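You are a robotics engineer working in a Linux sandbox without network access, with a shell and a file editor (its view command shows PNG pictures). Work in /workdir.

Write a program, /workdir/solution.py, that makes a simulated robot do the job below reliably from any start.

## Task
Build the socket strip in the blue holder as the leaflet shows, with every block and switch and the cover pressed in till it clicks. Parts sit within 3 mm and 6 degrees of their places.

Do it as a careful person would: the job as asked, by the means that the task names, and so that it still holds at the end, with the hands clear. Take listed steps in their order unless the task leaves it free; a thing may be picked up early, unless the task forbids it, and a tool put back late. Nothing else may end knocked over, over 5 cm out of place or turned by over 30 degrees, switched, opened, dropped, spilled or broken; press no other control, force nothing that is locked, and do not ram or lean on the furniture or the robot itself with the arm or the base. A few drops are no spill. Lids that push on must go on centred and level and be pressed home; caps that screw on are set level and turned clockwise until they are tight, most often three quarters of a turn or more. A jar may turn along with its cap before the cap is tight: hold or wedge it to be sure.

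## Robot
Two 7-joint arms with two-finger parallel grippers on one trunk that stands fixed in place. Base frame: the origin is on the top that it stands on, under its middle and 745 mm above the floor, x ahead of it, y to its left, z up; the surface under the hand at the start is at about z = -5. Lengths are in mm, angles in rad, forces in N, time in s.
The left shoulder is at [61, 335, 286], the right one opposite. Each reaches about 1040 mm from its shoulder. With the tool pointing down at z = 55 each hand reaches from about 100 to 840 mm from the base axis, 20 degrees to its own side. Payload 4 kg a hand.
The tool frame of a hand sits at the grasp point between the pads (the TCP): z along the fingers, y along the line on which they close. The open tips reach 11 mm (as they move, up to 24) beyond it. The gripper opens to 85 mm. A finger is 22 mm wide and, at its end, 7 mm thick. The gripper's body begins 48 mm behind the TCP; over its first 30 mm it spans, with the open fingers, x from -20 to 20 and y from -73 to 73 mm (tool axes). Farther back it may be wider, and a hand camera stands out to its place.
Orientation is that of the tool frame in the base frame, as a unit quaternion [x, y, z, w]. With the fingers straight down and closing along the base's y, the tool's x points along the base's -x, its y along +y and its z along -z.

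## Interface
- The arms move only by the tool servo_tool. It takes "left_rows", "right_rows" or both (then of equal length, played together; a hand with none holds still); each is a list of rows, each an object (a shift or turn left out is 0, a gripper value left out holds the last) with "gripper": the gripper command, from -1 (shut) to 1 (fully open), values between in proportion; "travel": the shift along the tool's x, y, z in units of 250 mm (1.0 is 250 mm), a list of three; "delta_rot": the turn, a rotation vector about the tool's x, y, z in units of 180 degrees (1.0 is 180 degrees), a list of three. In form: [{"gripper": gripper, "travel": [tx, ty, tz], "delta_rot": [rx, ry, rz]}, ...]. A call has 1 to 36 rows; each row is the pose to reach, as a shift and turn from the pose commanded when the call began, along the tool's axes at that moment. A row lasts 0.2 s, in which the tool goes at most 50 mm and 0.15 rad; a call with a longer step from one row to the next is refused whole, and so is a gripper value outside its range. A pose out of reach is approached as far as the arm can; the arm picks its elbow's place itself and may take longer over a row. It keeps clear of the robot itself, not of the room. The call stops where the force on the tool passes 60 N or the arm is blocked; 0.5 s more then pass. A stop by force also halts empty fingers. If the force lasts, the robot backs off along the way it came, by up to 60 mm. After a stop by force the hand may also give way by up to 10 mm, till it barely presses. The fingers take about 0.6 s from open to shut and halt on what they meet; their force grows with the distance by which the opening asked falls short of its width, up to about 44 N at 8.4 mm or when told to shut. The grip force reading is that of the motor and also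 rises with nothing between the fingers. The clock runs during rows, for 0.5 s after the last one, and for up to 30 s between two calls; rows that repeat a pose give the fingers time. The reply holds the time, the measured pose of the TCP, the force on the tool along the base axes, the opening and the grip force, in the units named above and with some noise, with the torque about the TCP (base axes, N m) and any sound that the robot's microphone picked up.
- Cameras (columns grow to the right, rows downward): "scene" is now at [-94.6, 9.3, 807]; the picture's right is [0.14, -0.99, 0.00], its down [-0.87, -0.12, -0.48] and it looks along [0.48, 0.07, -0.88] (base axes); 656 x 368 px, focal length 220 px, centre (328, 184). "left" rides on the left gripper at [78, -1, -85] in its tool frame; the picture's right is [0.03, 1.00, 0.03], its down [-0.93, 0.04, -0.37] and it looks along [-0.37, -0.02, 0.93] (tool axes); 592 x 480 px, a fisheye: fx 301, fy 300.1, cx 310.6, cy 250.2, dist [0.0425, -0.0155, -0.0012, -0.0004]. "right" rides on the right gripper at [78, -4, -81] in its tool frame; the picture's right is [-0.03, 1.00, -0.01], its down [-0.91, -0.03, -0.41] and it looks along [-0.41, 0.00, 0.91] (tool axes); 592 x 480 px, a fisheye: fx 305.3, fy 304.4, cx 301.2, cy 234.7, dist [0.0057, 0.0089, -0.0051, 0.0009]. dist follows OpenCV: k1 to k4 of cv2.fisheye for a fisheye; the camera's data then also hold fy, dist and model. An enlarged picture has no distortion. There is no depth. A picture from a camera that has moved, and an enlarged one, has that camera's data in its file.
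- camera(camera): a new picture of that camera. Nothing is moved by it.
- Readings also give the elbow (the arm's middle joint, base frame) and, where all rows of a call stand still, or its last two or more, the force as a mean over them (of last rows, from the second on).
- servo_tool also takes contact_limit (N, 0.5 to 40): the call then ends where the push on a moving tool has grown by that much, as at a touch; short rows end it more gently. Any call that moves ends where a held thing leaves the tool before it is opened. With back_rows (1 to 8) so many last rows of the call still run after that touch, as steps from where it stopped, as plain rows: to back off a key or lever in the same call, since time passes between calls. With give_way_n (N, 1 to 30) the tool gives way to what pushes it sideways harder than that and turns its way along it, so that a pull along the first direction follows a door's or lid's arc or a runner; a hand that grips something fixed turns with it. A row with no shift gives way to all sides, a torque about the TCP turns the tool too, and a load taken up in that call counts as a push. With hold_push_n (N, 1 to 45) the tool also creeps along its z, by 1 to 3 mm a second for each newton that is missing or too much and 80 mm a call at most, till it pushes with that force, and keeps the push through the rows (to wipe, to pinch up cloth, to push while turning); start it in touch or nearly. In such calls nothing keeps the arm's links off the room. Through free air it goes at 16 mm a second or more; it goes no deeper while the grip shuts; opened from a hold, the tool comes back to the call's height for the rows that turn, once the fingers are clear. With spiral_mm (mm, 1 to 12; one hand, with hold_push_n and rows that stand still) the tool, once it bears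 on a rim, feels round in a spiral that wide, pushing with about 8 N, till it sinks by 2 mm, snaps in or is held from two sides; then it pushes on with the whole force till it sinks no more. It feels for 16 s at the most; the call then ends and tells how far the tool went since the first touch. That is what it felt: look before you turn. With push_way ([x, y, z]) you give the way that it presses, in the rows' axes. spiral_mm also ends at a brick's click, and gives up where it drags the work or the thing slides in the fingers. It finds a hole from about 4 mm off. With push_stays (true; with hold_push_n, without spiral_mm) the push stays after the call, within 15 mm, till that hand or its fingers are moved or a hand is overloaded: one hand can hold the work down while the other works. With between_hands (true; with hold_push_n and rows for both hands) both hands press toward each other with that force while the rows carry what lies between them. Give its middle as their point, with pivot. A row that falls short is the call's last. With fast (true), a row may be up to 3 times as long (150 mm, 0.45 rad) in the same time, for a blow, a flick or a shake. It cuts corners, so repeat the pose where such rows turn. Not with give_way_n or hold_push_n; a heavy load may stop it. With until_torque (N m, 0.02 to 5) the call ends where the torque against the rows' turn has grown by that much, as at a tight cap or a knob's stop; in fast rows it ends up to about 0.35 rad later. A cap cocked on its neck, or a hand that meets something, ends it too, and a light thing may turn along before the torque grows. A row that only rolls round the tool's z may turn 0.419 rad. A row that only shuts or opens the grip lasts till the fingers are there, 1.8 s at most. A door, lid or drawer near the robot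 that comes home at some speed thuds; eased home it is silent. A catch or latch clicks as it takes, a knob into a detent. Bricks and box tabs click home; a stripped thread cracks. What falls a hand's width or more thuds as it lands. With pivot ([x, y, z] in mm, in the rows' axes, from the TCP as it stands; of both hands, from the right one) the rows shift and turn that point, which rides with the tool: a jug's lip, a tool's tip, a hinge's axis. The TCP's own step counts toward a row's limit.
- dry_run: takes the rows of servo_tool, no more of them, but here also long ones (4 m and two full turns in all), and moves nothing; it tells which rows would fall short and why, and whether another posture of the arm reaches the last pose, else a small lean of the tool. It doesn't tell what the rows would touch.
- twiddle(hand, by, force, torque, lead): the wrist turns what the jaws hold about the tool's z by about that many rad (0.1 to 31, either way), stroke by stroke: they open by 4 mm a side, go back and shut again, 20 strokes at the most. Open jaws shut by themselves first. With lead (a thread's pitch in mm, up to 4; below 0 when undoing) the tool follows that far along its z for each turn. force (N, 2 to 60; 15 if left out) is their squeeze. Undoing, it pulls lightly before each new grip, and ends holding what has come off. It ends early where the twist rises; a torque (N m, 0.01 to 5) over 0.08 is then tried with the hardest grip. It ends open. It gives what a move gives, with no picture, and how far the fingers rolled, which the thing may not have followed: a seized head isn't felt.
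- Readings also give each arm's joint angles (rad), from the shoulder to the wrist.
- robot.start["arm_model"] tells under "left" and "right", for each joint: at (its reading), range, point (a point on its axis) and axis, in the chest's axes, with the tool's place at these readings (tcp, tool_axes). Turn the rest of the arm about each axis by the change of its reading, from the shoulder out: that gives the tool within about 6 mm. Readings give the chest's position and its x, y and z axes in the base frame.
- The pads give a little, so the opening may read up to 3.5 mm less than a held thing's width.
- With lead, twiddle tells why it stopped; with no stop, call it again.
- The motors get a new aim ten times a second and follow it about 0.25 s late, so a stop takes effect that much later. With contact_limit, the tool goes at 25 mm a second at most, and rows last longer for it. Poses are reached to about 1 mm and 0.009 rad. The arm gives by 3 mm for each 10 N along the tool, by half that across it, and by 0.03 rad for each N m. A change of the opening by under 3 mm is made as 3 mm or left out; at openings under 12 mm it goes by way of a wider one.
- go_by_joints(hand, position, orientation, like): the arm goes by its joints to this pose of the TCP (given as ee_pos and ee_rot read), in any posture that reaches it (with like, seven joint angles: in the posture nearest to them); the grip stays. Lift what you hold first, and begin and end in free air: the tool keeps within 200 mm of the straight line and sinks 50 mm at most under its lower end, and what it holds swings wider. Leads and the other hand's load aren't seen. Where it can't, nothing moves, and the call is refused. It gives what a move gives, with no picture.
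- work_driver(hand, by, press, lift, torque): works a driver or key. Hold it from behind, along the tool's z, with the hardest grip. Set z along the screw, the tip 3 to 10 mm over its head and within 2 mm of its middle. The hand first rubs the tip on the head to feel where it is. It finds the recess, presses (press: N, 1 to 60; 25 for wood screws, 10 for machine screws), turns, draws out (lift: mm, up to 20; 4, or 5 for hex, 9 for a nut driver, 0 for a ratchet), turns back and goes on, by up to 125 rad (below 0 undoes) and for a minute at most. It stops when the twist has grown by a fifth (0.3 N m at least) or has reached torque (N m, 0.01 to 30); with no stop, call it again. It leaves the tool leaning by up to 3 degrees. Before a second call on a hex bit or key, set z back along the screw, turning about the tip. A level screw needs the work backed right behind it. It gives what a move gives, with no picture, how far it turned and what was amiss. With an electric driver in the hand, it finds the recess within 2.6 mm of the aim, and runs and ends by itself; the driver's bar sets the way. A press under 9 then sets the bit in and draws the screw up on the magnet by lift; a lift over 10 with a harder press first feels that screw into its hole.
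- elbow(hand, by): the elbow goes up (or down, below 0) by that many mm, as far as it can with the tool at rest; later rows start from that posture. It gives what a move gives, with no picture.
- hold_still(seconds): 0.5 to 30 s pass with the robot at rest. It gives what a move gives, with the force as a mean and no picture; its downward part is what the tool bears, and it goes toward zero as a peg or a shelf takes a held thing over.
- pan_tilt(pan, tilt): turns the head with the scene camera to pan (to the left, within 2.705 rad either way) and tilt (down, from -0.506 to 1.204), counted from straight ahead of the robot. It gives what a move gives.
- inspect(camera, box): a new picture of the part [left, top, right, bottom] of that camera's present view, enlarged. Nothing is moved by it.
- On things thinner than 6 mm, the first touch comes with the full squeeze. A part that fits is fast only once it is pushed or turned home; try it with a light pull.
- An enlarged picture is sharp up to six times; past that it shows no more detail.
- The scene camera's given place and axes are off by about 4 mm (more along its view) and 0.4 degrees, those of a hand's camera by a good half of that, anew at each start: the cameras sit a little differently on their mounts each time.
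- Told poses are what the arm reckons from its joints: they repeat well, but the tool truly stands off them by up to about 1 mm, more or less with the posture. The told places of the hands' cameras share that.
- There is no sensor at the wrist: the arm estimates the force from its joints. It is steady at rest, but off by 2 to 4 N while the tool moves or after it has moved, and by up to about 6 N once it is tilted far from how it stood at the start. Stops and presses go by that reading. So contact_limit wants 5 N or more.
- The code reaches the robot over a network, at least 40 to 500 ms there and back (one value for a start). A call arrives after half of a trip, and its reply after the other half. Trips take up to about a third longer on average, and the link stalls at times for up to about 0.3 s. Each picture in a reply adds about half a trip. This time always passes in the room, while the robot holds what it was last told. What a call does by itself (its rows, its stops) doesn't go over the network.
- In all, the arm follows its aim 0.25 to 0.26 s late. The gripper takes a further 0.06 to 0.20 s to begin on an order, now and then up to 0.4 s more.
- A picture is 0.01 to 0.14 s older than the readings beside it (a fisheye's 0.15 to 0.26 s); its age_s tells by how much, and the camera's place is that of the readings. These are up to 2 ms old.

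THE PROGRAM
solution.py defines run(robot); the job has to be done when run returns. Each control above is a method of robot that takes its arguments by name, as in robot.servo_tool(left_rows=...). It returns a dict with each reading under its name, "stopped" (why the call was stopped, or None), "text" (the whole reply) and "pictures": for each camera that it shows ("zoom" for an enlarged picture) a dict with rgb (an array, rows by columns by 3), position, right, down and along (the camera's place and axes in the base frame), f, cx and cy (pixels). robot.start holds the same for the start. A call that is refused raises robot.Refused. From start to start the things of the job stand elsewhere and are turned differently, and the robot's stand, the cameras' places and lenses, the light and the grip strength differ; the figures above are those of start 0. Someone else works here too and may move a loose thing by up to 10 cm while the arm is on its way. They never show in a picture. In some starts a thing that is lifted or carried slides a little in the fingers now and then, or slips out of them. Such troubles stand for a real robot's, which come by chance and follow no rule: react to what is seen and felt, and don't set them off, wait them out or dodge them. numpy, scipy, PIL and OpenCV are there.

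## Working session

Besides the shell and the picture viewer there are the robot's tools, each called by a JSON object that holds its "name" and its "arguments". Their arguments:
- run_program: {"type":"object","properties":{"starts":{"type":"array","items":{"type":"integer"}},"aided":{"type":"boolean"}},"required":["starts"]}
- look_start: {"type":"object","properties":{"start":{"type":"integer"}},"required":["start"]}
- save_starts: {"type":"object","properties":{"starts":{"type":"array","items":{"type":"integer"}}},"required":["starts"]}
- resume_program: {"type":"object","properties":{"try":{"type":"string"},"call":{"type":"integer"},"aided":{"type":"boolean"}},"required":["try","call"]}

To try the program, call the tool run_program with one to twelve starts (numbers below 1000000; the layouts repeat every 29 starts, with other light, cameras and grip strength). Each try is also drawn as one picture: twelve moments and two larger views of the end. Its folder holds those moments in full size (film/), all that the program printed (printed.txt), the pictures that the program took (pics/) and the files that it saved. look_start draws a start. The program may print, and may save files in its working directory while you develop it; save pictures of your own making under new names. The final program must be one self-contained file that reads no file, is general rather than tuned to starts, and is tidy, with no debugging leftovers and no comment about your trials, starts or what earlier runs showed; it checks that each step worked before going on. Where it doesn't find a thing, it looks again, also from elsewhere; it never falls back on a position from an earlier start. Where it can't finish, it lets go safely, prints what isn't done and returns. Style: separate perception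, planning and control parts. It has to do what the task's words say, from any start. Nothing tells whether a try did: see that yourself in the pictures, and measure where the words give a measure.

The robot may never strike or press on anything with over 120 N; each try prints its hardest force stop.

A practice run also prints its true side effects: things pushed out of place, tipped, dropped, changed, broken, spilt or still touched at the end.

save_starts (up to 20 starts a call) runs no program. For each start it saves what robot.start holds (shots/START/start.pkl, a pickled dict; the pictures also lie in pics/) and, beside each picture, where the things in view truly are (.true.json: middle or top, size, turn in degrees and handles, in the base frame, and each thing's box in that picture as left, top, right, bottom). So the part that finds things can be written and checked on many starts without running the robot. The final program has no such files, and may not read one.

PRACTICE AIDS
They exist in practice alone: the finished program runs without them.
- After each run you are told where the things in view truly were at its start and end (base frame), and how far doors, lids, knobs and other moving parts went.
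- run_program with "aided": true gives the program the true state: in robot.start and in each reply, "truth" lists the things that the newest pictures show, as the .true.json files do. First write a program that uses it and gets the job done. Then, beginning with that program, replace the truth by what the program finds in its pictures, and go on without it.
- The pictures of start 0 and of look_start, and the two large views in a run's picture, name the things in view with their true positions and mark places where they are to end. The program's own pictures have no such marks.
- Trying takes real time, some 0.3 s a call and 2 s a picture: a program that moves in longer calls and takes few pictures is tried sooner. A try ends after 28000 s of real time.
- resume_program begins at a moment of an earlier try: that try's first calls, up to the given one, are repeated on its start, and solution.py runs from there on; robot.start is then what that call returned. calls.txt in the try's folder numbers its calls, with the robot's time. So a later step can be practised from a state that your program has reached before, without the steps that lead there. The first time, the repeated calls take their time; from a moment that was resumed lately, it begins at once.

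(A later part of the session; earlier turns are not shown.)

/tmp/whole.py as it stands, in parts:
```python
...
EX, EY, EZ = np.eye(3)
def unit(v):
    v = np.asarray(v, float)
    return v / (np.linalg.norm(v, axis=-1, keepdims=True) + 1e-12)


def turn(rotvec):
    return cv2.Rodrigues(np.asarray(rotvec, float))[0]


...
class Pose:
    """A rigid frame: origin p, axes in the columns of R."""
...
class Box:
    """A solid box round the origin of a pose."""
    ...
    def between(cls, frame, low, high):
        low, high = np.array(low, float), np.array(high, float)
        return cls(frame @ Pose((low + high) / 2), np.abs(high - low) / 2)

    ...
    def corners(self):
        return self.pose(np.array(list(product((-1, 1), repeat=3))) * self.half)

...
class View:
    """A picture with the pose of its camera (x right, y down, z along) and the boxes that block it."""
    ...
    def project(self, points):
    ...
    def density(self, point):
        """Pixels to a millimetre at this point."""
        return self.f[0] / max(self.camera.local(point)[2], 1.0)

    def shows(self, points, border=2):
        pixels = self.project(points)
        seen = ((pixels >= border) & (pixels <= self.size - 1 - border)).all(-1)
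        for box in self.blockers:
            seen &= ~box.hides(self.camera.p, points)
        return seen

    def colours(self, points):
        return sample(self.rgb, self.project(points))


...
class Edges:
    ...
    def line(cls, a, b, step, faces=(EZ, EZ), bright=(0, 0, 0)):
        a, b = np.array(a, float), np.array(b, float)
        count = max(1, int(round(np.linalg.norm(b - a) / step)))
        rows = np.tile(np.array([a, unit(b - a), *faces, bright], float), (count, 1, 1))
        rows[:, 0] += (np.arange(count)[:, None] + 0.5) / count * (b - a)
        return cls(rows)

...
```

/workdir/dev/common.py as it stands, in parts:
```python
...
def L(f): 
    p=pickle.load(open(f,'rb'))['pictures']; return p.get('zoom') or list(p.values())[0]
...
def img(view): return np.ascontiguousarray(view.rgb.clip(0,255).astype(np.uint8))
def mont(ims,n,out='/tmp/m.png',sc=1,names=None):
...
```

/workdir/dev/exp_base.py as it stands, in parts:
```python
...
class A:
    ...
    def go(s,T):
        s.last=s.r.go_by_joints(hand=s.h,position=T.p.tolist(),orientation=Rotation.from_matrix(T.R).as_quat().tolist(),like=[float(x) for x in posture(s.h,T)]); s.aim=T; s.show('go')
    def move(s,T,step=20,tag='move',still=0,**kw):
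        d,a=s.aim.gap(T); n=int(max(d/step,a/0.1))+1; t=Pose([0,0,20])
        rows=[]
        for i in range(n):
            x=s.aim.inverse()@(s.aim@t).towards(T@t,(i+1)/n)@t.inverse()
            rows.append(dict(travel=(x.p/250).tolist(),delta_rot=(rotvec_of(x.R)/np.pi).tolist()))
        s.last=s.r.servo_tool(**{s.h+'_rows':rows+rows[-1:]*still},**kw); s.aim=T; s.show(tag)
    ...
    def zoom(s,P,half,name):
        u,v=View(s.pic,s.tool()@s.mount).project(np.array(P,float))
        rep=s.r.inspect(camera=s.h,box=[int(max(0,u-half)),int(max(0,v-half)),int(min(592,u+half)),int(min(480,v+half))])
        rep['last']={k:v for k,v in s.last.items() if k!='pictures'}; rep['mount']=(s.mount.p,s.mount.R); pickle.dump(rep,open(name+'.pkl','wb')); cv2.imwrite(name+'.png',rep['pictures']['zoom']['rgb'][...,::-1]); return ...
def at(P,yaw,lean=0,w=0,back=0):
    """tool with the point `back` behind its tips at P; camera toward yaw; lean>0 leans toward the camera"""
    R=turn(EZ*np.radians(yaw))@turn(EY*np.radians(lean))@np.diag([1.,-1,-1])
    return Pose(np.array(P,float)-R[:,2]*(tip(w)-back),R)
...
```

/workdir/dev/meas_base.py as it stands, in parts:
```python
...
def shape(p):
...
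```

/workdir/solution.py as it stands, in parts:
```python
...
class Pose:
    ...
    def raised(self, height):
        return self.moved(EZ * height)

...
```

View /tmp/m.png

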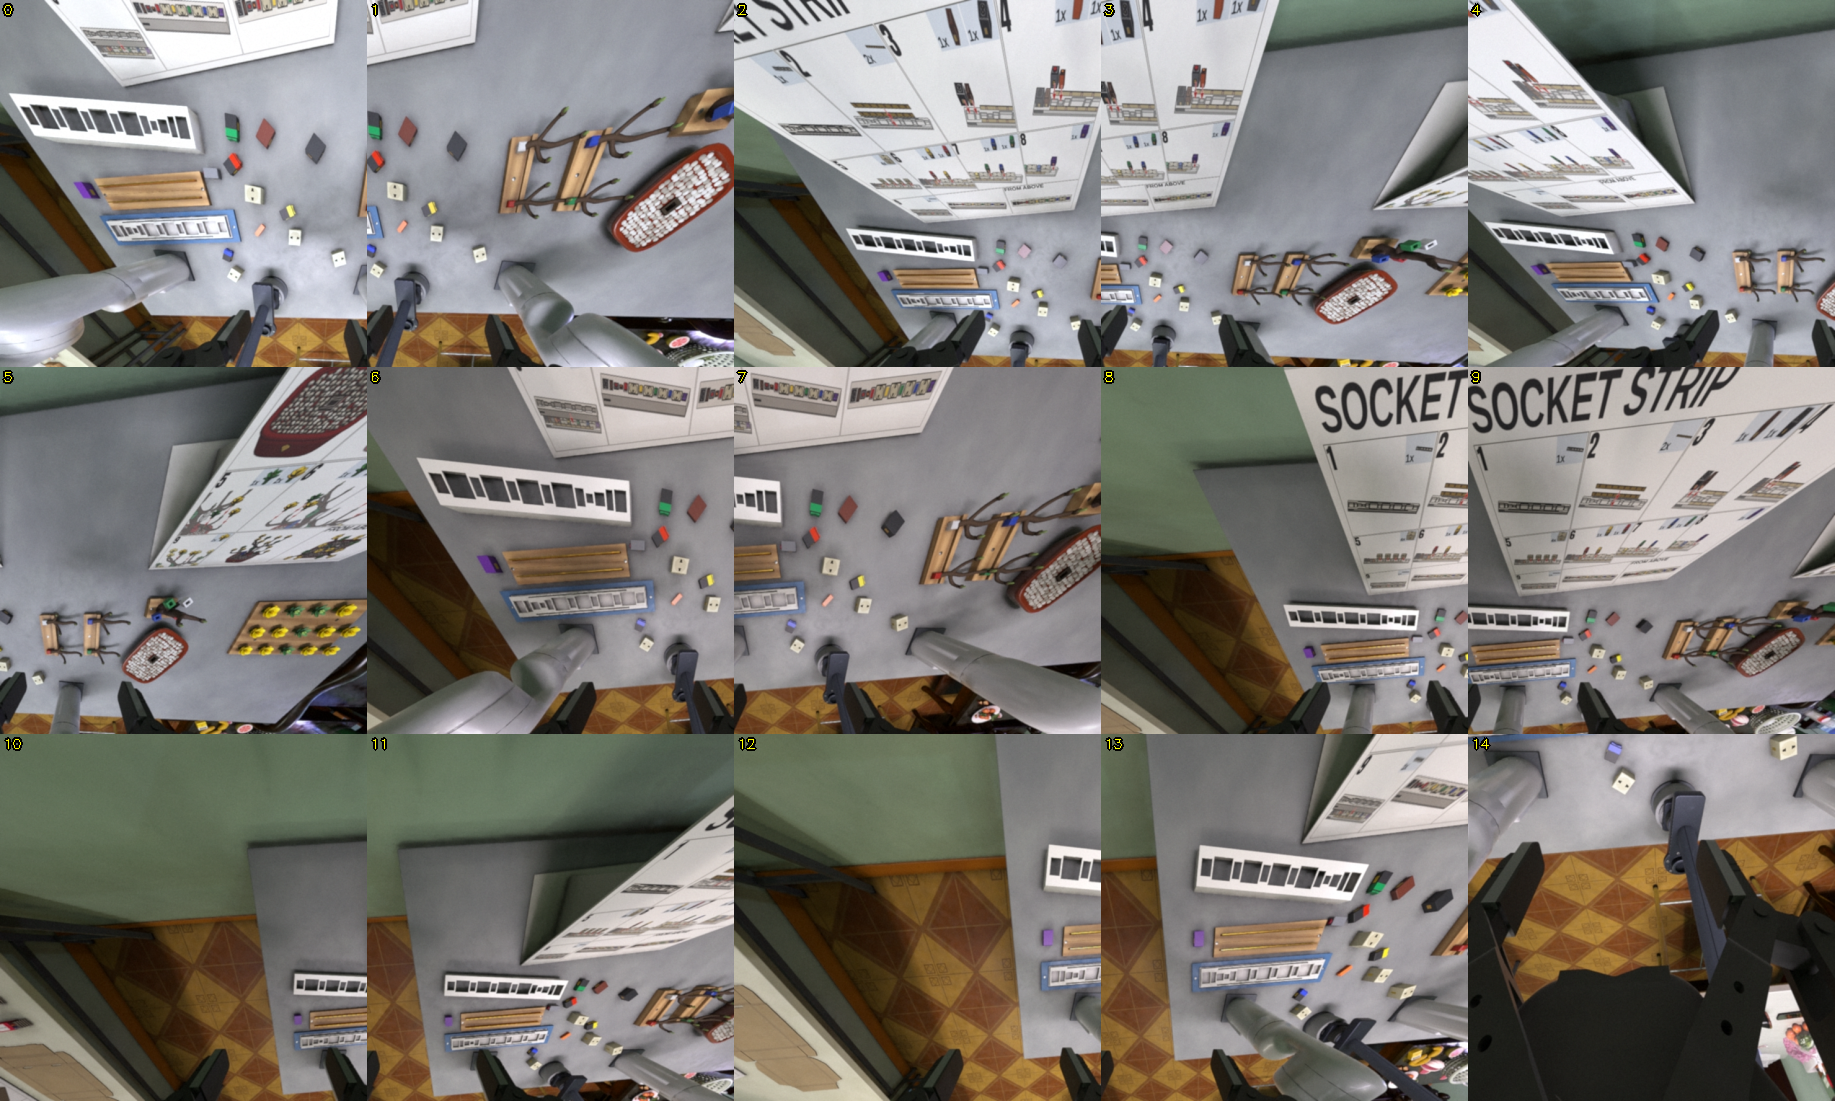

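View /tmp/m2.png

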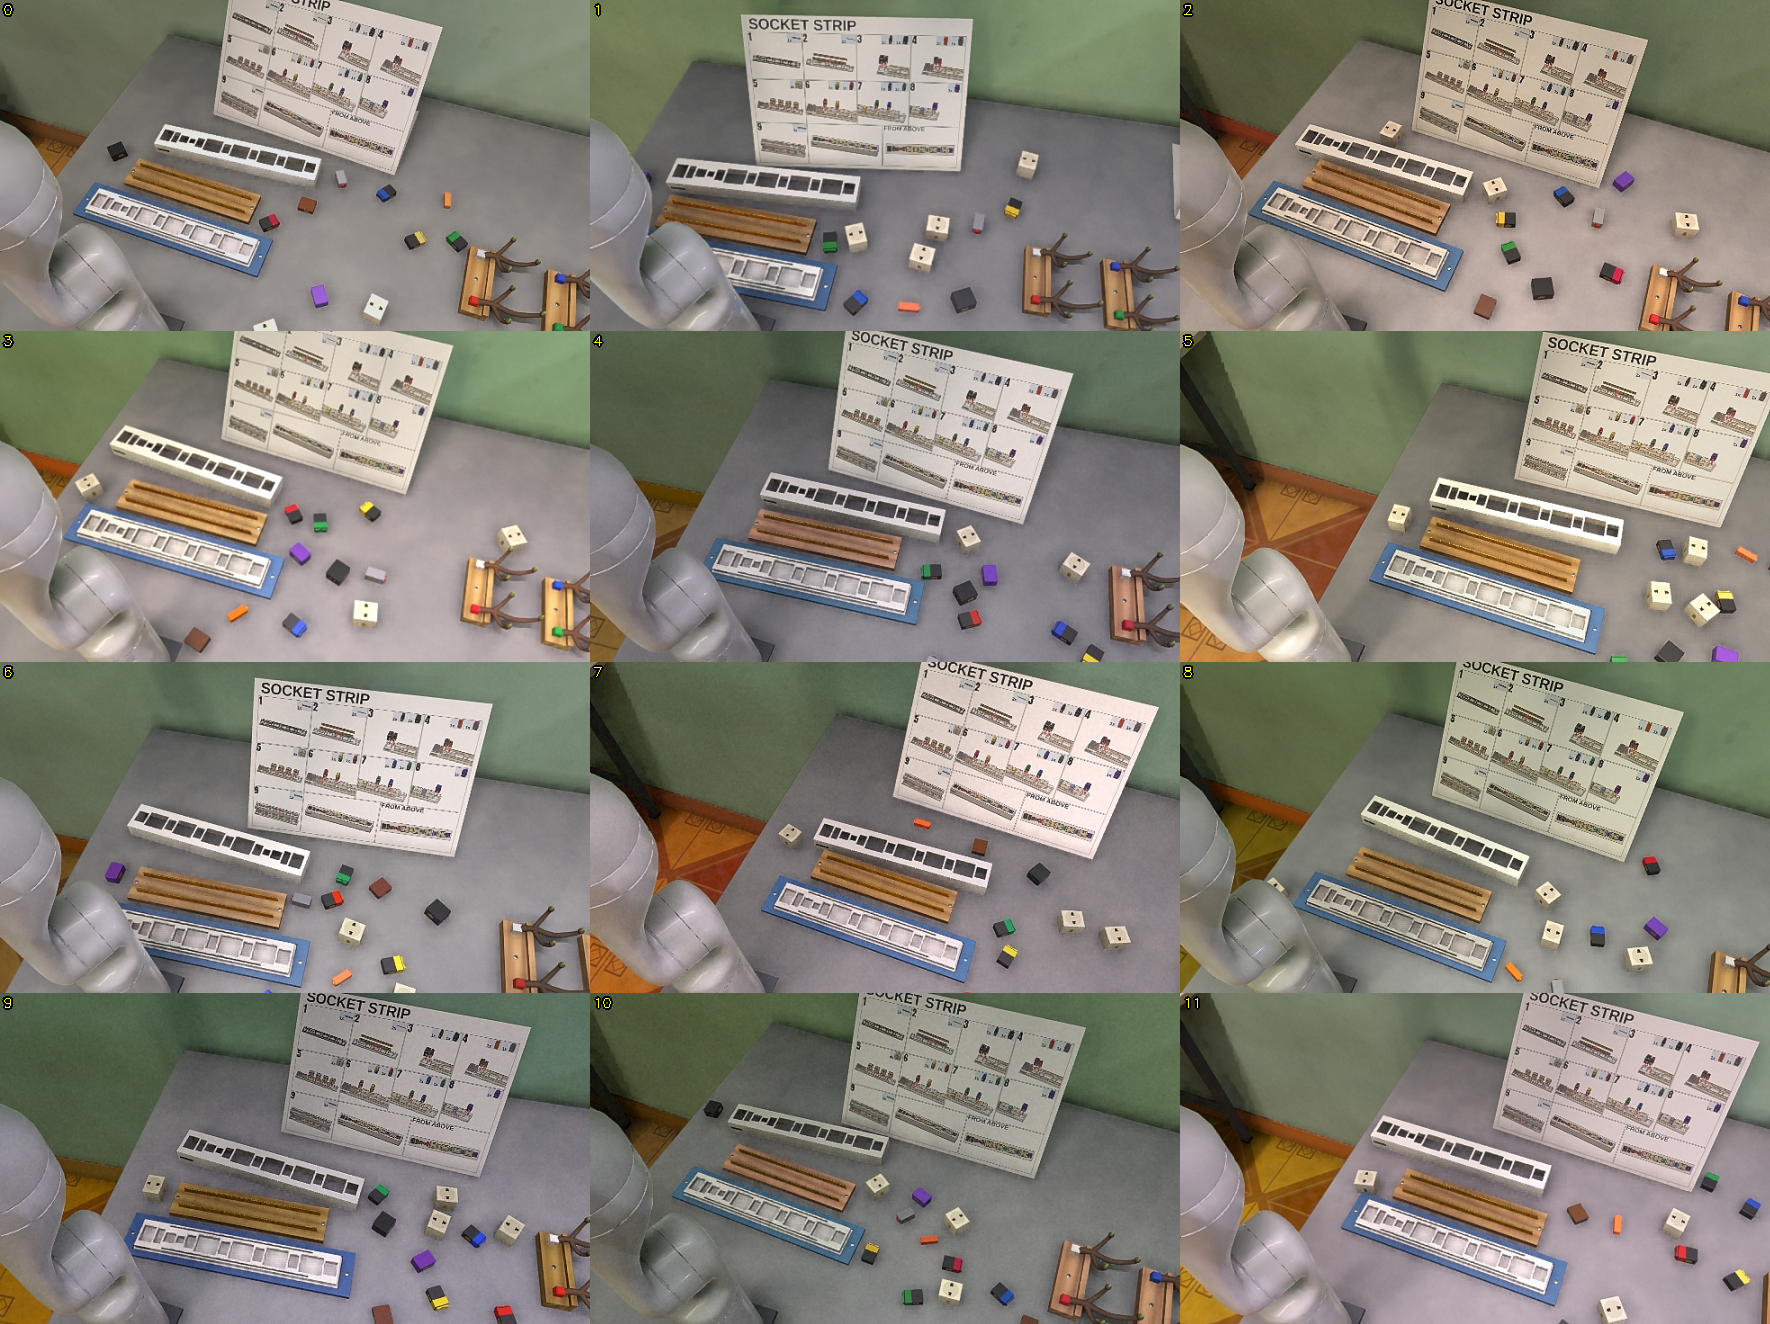

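```bash
cd /workdir; cat >> dev/common.py <<'E'
def tri(obs):
    A=np.zeros((3,3)); b=np.zeros(3); rays=[]
    for v,px in obs:
        d=unit(v.camera.R@np.append((np.array(px,float)-v.centre)/v.f,1)); M=np.eye(3)-np.outer(d,d); A+=M; b+=M@v.camera.p; rays.append((M,v.camera.p))
    p=np.linalg.solve(A,b); return p,max(np.linalg.norm(M@(p-c)) for M,c in rays)
def drawbox(im,v,box,col=(0,255,0)):
    c=v.project(box.corners())
    for i in range(8):
        for j in(1,2,4):
            if not i&j and np.abs(c[[i,i|j]]).max()<5000: cv2.line(im,tuple((c[i]*8).astype(int).tolist()),tuple((c[i|j]*8).astype(int).tolist()),col,1,cv2.LINE_AA,3)
    return im
E
python3 - <<'E'
exec(open('dev/common.py').read())
from scipy.optimize import least_squares
# leaflet corners picked in the scene zooms (montage scale .9): TL TR BR BL
C={1:[(742,15),(973,19),(961,171),(755,167)],6:[(255,678),(492,703),(455,856),(249,824)],11:[(1522,985),(1759,1041),(1692,1191),(1489,1129)],7:[(921,652),(1159,707),(1092,858),(893,797)]}
Z={1:-7,6:-8,11:-7,7:-2}
for s,c in C.items():
    d=pickle.load(open(f'runs/011_start{s}/survey.pkl','rb')); v=View(d['zoom']['pictures']['zoom'])
    px=(np.array(c,float)-[590*(s%3),331*(s//3)])/.9
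    def P(x): return Pose([x[0],x[1],Z[s]],turn(EZ*x[2])@turn(EY*x[3]))(np.array([[0,1,1],[0,-1,1],[0,-1,0],[0,1,0]])*[0,x[4]/2,x[5]])
    r=least_squares(lambda x:(v.project(P(x))-px).ravel(),[520,100,0,.3,410,290]); print(s,r.x*[1,1,57.3,57.3,1,1],r.cost,P(r.x)[0],d['scene']['pictures']['scene']['f'],v.camera.p)
print([ (pickle.load(open(f'shots/{s}/start.pkl','rb'))['pictures']['scene']['f']) for s in range(12)])
d=pickle.load(open('runs/011_start6/survey.pkl','rb')); V=[View(v[2]['pictures']['zoom']) for v in d['views']]
ims=[]
for i,b in((13,(60,380,460,592)),(0,(150,380,550,592)),(7,(0,380,400,592)),(4,(192,380,592,592))):
    im=img(V[i]); 
    for bx in (Box.between(Pose(),(-70,-42,-8),(15,42,60)),Box.between(Pose(),(-130,-20,60),(-100,20,800)),Box.between(Pose(),(10,280,-8),(110,380,0))): drawbox(im,V[i],bx)
    ims.append(im[b[1]:b[3],b[0]:b[2]])
mont(ims,2,sc=2.2)
E
```

```text
1 [450.49 248.51  15.62  33.37 428.82 302.66] 0.16084436690595835 [553.11 499.83 245.76] 291.5 [-89.7  21.7 815.3]
6 [479.4   82.35   7.21  30.35 426.02 299.83] 3.491438466930829 [602.92 312.69 250.76] 273.6 [-89.8  21.7 815.2]
11 [542.68 -23.76  -4.73  30.7  429.35 301.4 ] 0.7727358784355813 [713.74 177.49 252.16] 302.1 [-89.8  21.7 815.3]
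7 [535.41  -6.55  -4.21  26.94 422.85 304.41] 0.11621466434825753 [688.47 194.18 269.38] 271.0 [-89.9  21.8 815.1]
[219.6, 291.5, 253.3, 226.9, 224.1, 255.6, 273.6, 271.0, 296.5, 278.8, 294.8, 302.1]
```

View /tmp/m.png

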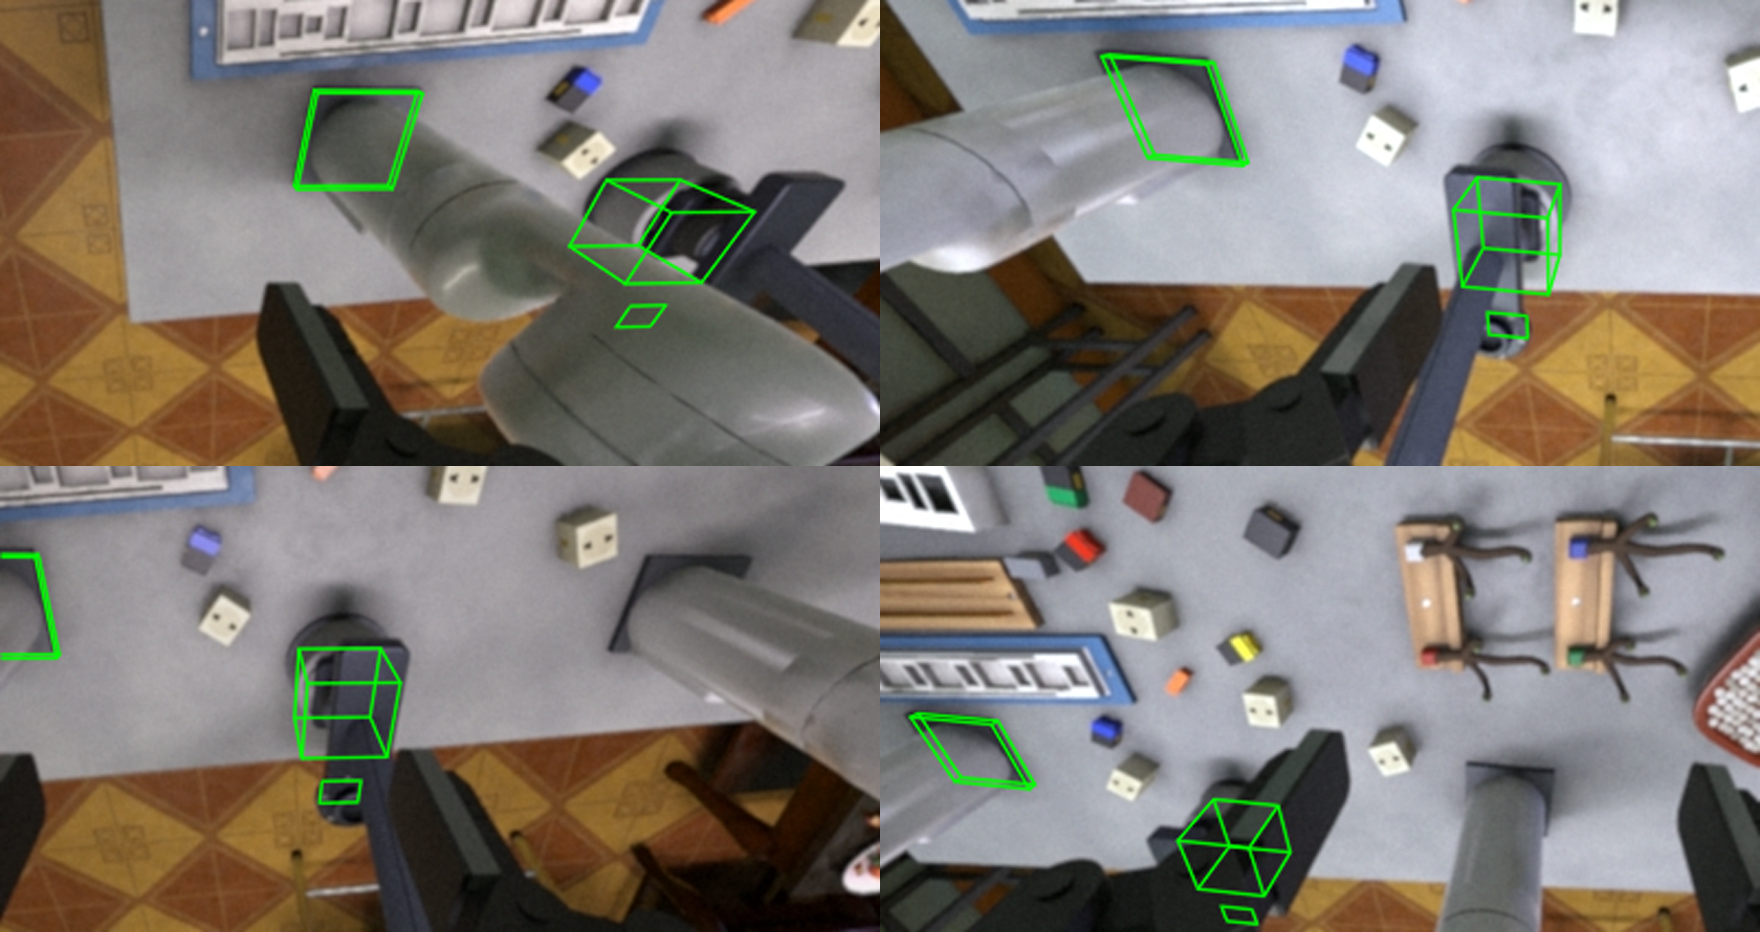

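```bash
cd /workdir; python3 - <<'E'
exec(open('dev/common.py').read())
d=pickle.load(open('runs/011_start6/survey.pkl','rb')); V=[View(v[2]['pictures']['zoom']) for v in d['views']]
f13=lambda x,y:(V[13],(60+x/2.2,380+y/2.2)); f0=lambda x,y:(V[0],(150+(x-880)/2.2,380+y/2.2)); f7=lambda x,y:(V[7],(x/2.2,380+(y-466)/2.2))
print(tri([f13(778,178),f0(1447,178),f7(345,650)]),tri([f13(843,182),f0(1513,176),f7(408,648)]),tri([f13(760,250),f0(1474,246),f7(353,716)]))
ims=[]
for i,b in((13,(192,380,592,592)),(11,(100,380,500,592)),(7,(0,380,400,592)),(9,(0,380,400,592))):
    im=img(V[i]); 
    for bx in (Box.between(Pose(),(-52,-52,-8),(52,52,70)),Box.between(Pose(),(-100,-32,70),(45,32,140)),Box.between(Pose(),(-70,-15,140),(-40,15,330))): drawbox(im,V[i],bx)
    ims.append(im[b[1]:b[3],b[0]:b[2]])
v=View(L('runs/003_start0/a1.pkl'))
from scipy.optimize import least_squares
px=np.array([(382,113),(1048,261),(934,741),(323,555)])/2-.25
def F(x): return Pose([x[0],x[1],x[4]],turn(EZ*x[2])@turn(EY*x[3]))
r=least_squares(lambda x:(v.project(F(x)(np.array([[0,1,1],[0,-1,1],[0,-1,0],[0,1,0]])*[0,210,297]))-px).ravel(),[520,100,0,.3,0]); print(r.x*[1,1,57.3,57.3,1],r.cost)
g=np.stack(np.meshgrid(0,210-np.arange(840)/2,297-np.arange(594)/2,indexing='ij'),-1)[0].transpose(1,0,2)
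lf=v.colours(F(r.x)(g)).astype(np.uint8)
mont(ims,2,sc=1.4); a=cv2.imread('/tmp/m.png'); cv2.imwrite('/tmp/m.png',np.hstack([lf[:a.shape[0],:,::-1],a[:594]]))
E
```

```text
(array([ 68.5 ,  23.83, 101.41]), np.float64(2.6307552926439834)) (array([ 71.33, -25.57, 104.51]), np.float64(2.622623382668403)) (array([  8.59,   8.99, 107.51]), np.float64(4.0121457678685815))
[529.4  205.86  -6.01  30.93  -1.08] 2.7461398759183675
```

View /tmp/m.png

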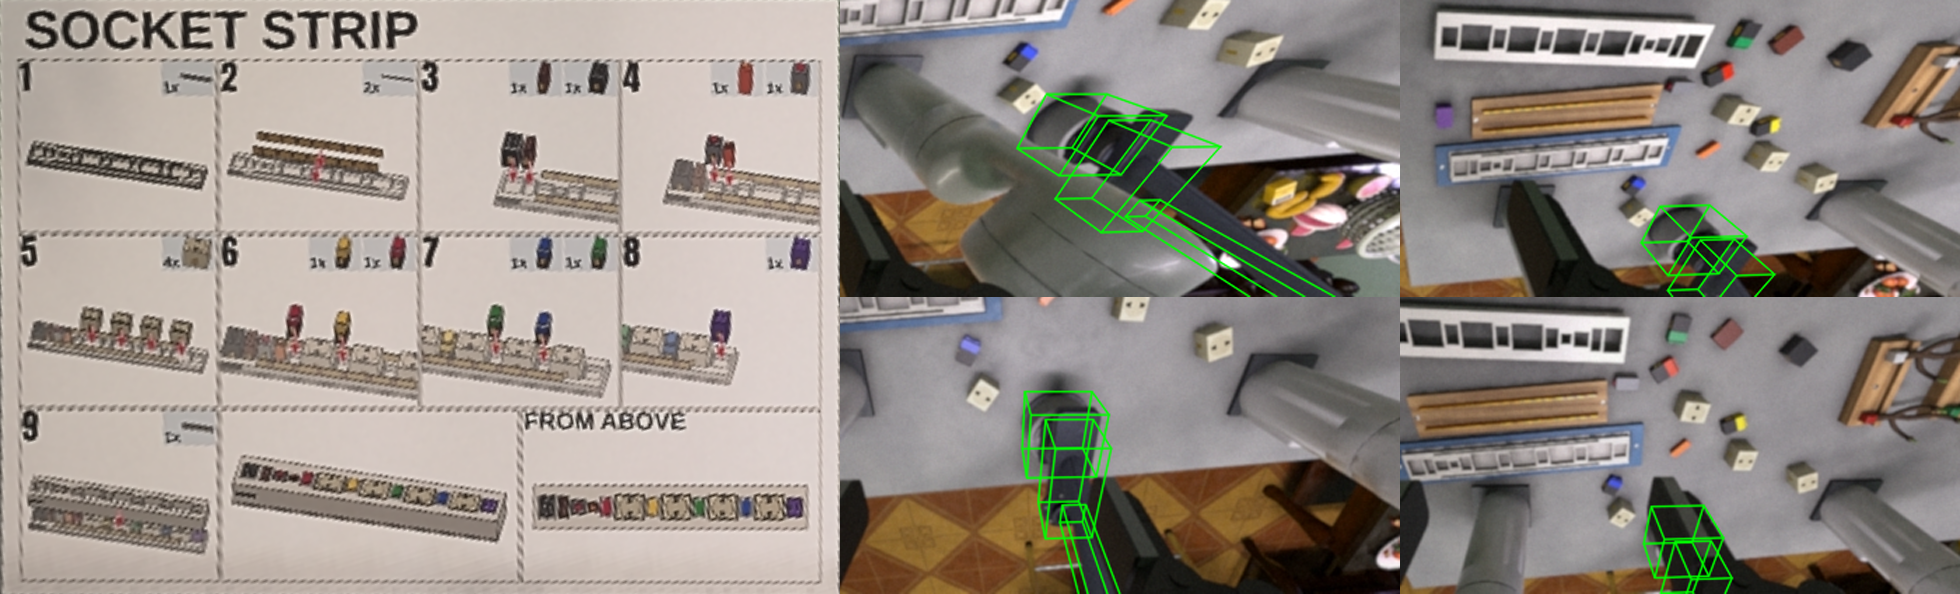

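```bash
cd /workdir; cat >> dev/common.py <<'E'
def truth_of(d):
    th={}
    for r in [v[2] for v in d['views']]+[d['zoom'],d['scene']]:
        for t in r.get('truth',[]): th[(t['name'],tuple(t['centre']))]=t
    return list(th.values())
E
python3 - <<'E'
exec(open('dev/common.py').read())
from collections import defaultdict
S=defaultdict(list)
for s in range(12):
    d=pickle.load(open(f'runs/011_start{s}/survey.pkl','rb')); T=truth_of(d)
    V=[View(v[2]['pictures']['zoom']) for v in d['views']]+[View(d['zoom']['pictures']['zoom'])]
    rail=min((t for t in T if 'rail' in t['name']),key=lambda t:t['centre'][0]); RP=Pose(rail['centre'],turn(EZ*np.radians(rail['yaw']))); sc=rail['size'][0]/260
    z0=T and min(t['foot_top_z'][0] for t in T)
    for i,v in enumerate(V):
        g=np.stack(np.meshgrid(np.arange(100,520,10),np.arange(-300,rail['centre'][1]+150,10),z0),-1).reshape(-1,3); g=g[v.shows(g)]
        if len(g)<200: continue
        col=v.colours(g); white=np.median(col,0); n=v.rgb/white; n=cv2.GaussianBlur(n,(0,0),.7)
        hsv=cv2.cvtColor(n.astype(np.float32),cv2.COLOR_RGB2HSV)
        def add(k,p):
            p=np.array(p,float)
            if v.shows(p[None])[0] and v.density(p)>.45:
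                u,w=np.round(v.project(p)).astype(int); S[k,i==14].append(hsv[w,u])
        for p in g[::17]: add('table',p)
        add('wood',RP([60,17*sc,-2])); add('wood',RP([-60,17*sc,-2])); add('rail',RP([0,0,8]))
        for t in T:
            p=np.array([*t['centre'][:2],t['foot_top_z'][1]]); k=t['name'].split()[0]; R=turn(EZ*np.radians(t['yaw']))
            if 'switch' in t['name']: add(k,p+R[:,0]*9); add('swblack',p-R[:,0]*8)
            elif k=='socket': add('cover',p+R[:,1]*23)
            elif k=='outlet': add(k,p+R[:,0]*10)
            elif k!='brass': add(k,p)
for k in sorted(S):
    a=np.array(S[k]); m=np.degrees(np.angle(np.exp(1j*np.radians(a[:,0])).mean())); a[:,0]=(a[:,0]-m+180)%360-180+m
    print(k,len(a),'H',np.percentile(a[:,0],[3,15,50,85,97]).round(),'S',np.percentile(a[:,1],[3,15,50,85,97]),'V',np.percentile(a[:,2],[3,15,50,85,97]))
E
```

```text
('blue', False) 100 H [-139. -138. -134. -129. -126.] S [0.42 0.5  0.65 0.74 0.78] V [0.94 1.18 1.39 1.58 1.72]
('blue', True) 10 H [-143. -137. -134. -132. -131.] S [0.16 0.39 0.64 0.72 0.78] V [1.03 1.13 1.23 1.51 1.59]
('charger', False) 104 H [-102.  -99.  -95.  -91.  -88.] S [0.32 0.41 0.56 0.63 0.64] V [0.99 1.11 1.38 1.58 1.69]
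('charger', True) 9 H [-188. -100.  -96.  -91.  -89.] S [0.1  0.38 0.6  0.63 0.64] V [1.01 1.06 1.24 1.46 1.57]
('cover', False) 97 H [ 66.  78.  96. 195. 211.] S [0.02 0.03 0.05 0.09 0.16] V [1.18 1.35 1.56 1.73 1.87]
('cover', True) 12 H [ 53.  64.  87. 111. 172.] S [0.02 0.02 0.05 0.08 0.14] V [0.58 0.72 1.44 1.64 1.72]
('fuse', False) 84 H [-14.   5.  16.  23.  25.] S [0.12 0.19 0.44 0.59 0.66] V [0.73 0.8  0.87 1.13 1.34]
('fuse', True) 7 H [11. 13. 20. 25. 26.] S [0.4  0.43 0.5  0.6  0.61] V [0.76 0.77 0.83 0.9  0.9 ]
('green', False) 103 H [126. 129. 136. 145. 149.] S [0.3  0.37 0.54 0.69 0.76] V [0.76 0.96 1.11 1.27 1.37]
('green', True) 10 H [129. 131. 140. 145. 148.] S [0.12 0.32 0.6  0.66 0.73] V [0.78 0.9  1.03 1.13 1.15]
('mains', False) 98 H [-221. -173. -140. -115.  -96.] S [0.02 0.03 0.05 0.08 0.1 ] V [0.32 0.4  0.56 0.92 1.01]
('mains', True) 10 H [-207. -202. -164. -138. -136.] S [0.04 0.05 0.06 0.07 0.09] V [0.29 0.33 0.44 0.54 0.6 ]
('outlet', False) 374 H [ 40.  45.  53.  83. 190.] S [0.06 0.1  0.14 0.17 0.19] V [1.12 1.32 1.55 1.74 1.84]
('outlet', True) 37 H [ 41.  43.  56. 115. 181.] S [0.04 0.08 0.15 0.18 0.2 ] V [0.92 1.3  1.56 1.76 1.84]
('overload', False) 85 H [-163. -154. -142. -129. -120.] S [0.02 0.04 0.06 0.07 0.09] V [0.96 1.06 1.24 1.42 1.7 ]
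('overload', True) 7 H [-156. -150. -136. -134. -133.] S [0.05 0.05 0.06 0.08 0.08] V [0.98 1.03 1.07 1.23 1.25]
('pilot', False) 83 H [11. 14. 23. 30. 34.] S [0.31 0.39 0.6  0.75 0.83] V [1.24 1.41 1.61 1.81 1.9 ]
('pilot', True) 9 H [16. 18. 24. 30. 33.] S [0.18 0.58 0.64 0.79 0.81] V [0.93 1.07 1.6  1.8  1.94]
('rail', False) 100 H [27. 33. 37. 42. 48.] S [0.24 0.45 0.59 0.74 0.82] V [0.54 0.59 0.82 1.17 1.41]
('rail', True) 12 H [33. 33. 35. 38. 41.] S [0.45 0.48 0.78 0.91 0.95] V [0.6  0.63 0.92 1.14 1.15]
('red', False) 100 H [-16. -14.  -3.   7.   9.] S [0.32 0.49 0.67 0.81 0.88] V [1.11 1.25 1.39 1.56 1.62]
('red', True) 9 H [-39. -15.  -9.   4.   8.] S [0.05 0.18 0.69 0.81 0.87] V [0.48 0.69 1.17 1.58 1.64]
('swblack', False) 396 H [-212. -161. -133.  -96.  -19.] S [0.02 0.03 0.05 0.07 0.13] V [0.39 0.43 0.55 0.71 0.84]
('swblack', True) 40 H [-222. -166. -140. -119. -102.] S [0.01 0.04 0.05 0.09 0.51] V [0.37 0.42 0.51 0.61 0.9 ]
('table', False) 16111 H [ 24.  44. 170. 215. 256.] S [0.01 0.01 0.03 0.21 0.51] V [0.46 0.76 1.01 1.2  1.62]
('table', True) 1825 H [ 26.  41. 172. 212. 236.] S [0.01 0.02 0.03 0.29 0.6 ] V [0.55 0.79 1.03 1.23 1.62]
('wood', False) 199 H [23. 27. 34. 38. 41.] S [0.34 0.39 0.46 0.52 0.57] V [0.83 0.97 1.08 1.22 1.3 ]
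('wood', True) 24 H [23. 28. 33. 38. 40.] S [0.38 0.42 0.49 0.54 0.59] V [0.93 0.99 1.11 1.22 1.28]
('yellow', False) 93 H [43. 45. 54. 61. 93.] S [0.2  0.46 0.59 0.75 0.83] V [0.89 1.39 1.53 1.7  1.8 ]
('yellow', True) 10 H [46. 46. 54. 60. 62.] S [0.26 0.41 0.66 0.76 0.81] V [0.49 0.85 1.61 1.75 1.78]
```

```bash
cd /workdir; cat > /tmp/e.py <<'E'
def run(robot):
    R=A(robot,'right'); a=A(robot,'left'); A.show=lambda s,t:0
    for arm,n,p,yaw in((R,'lamp',(485,-109,0),-103),(R,'breaker',(470,101,3),-153),(R,'yellow',(379,-64,2),-51),(R,'charger',(222,77,4),33),(R,'fuse',(393,150,0),88),(a,'mains',(399,567,5),-165)):
        for k in(0,1):
            d=turn(EZ*np.radians(yaw+180*k))[:,0]; P=np.array(p)+d*170
            if n=='breaker' and k: continue
            y=min(((yaw+s*90+180)%360-180 for s in(1,-1)),key=abs)
            P=P-turn(EZ*np.radians(y))[:,0]*40
            arm.go(at([P[0],P[1],150],y,0,85)); arm.move(at([P[0],P[1],90],y,0,85),still=2); arm.zoom(p,40,f'{n}{k}'); arm.move(arm.aim.raised(60))
E
cat src/*.py dev/exp_base.py /tmp/e.py > solution.py
```

```text
(no output)
```

{"name": "run_program", "arguments": {"starts": [0], "aided": true}}

```text
start 0: the program crashed; ended at 51 s after 27 calls; force stops 0; side effects: none; picture: runs/012_start0/film.png
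truly, at the start (base frame, mm): brass contact rail middle [342.0, 380.0, 8.0], turned -92.0 degrees; brass contact rail middle [374.0, 379.0, 8.0], turned -92.0 degrees; mains connector middle [399.0, 567.0, 5.0], turned -165.0 degrees; fuse carrier middle [393.0, 150.0, 0.0], turned -99.0 degrees; overload breaker middle [470.0, 101.0, 3.0], turned -153.0 degrees; pilot lamp middle [485.0, -109.0, 0.0], turned -103.0 degrees; red rocker switch middle [334.0, 207.0, 2.0], turned -47.0 degrees; outlet block middle [68.0, 111.0, 11.0], turned -10.0 degrees; yellow rocker switch middle [379.0, -64.0, 2.0], turned -51.0 degrees; outlet block middle [148.0, -165.0, 11.0], turned -98.0 degrees; green rocker switch middle [400.0, -137.0, 2.0], turned 53.0 degrees; outlet block middle [133.0, 141.0, 11.0], turned -52.0 degrees; blue rocker switch middle [465.0, 8.0, 2.0], turned 140.0 degrees; outlet block middle [225.0, -19.0, 11.0], turned -11.0 degrees; charger block middle [222.0, 77.0, 4.0], turned 39.0 degrees; socket strip cover middle [460.0, 321.0, 10.0], turned -88.0 degrees
truly, at the end (base frame, mm): brass contact rail middle [342.0, 380.0, 8.0], turned -92.0 degrees; brass contact rail middle [374.0, 379.0, 8.0], turned -92.0 degrees; mains connector middle [399.0, 567.0, 5.0], turned -165.0 degrees; fuse carrier middle [393.0, 150.0, 0.0], turned -99.0 degrees; overload breaker middle [470.0, 101.0, 3.0], turned -153.0 degrees; pilot lamp middle [485.0, -109.0, 0.0], turned -103.0 degrees; red rocker switch middle [334.0, 207.0, 2.0], turned -47.0 degrees; outlet block middle [68.0, 111.0, 11.0], turned -10.0 degrees; yellow rocker switch middle [379.0, -64.0, 2.0], turned -51.0 degrees; outlet block middle [148.0, -165.0, 11.0], turned -98.0 degrees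; green rocker switch middle [400.0, -137.0, 2.0], turned 53.0 degrees; outlet block middle [133.0, 141.0, 11.0], turned -52.0 degrees; blue rocker switch middle [465.0, 8.0, 2.0], turned 140.0 degrees; outlet block middle [225.0, -19.0, 11.0], turned -11.0 degrees; charger block middle [222.0, 77.0, 4.0], turned 39.0 degrees; socket strip cover middle [460.0, 321.0, 10.0], turned -88.0 degrees
Traceback (most recent call last):
  File "solution.py", line 443, in run
    arm.go(at([P[0],P[1],150],y,0,85)); arm.move(at([P[0],P[1],90],y,0,85),still=2); arm.zoom(p,40,f'{n}{k}'); arm.move(arm.aim.raised(60))
    ~~~~~~^^^^^^^^^^^^^^^^^^^^^^^^^^^^
  File "solution.py", line 412, in go
    s.last=s.r.go_by_joints(hand=s.h,position=T.p.tolist(),orientation=Rotation.from_matrix(T.R).as_quat().tolist(),like=[float(x) for x in posture(s.h,T)]); s.aim=T; s.show('go')
           ~~~~~~~~~~~~~~~~^^^^^^^^^^^^^^^^^^^^^^^^^^^^^^^^^^^^^^^^^^^^^^^^^^^^^^^^^^^^^^^^^^^^^^^^^^^^^^^^^^^^^^^^^^^^^^^^^^^^^^^^^^^^^^^^^^^^^^^^^^^^^^^^^
Refused: it found no way there; nothing moved
```

```bash
cd /workdir; python3 - <<'E'
exec(open('dev/common.py').read())
fs=sorted(glob.glob('runs/012_start0/*.pkl'))
P=dict(lamp=(485,-109,0),breaker=(470,101,3),yellow=(379,-64,2),charger=(222,77,4),fuse=(393,150,0),mains=(399,567,5))
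ims=[]
for f in fs:
    v=View(L(f)); u,w=v.project(np.array(P[f.split('/')[-1][:-5]],float)).astype(int); ims.append(img(v)[max(0,w-120):w+120,max(0,u-120):u+120])
mont(ims,6,sc=1.25,names=[f.split('/')[-1] for f in fs])
E
```

```text
(no output)
```

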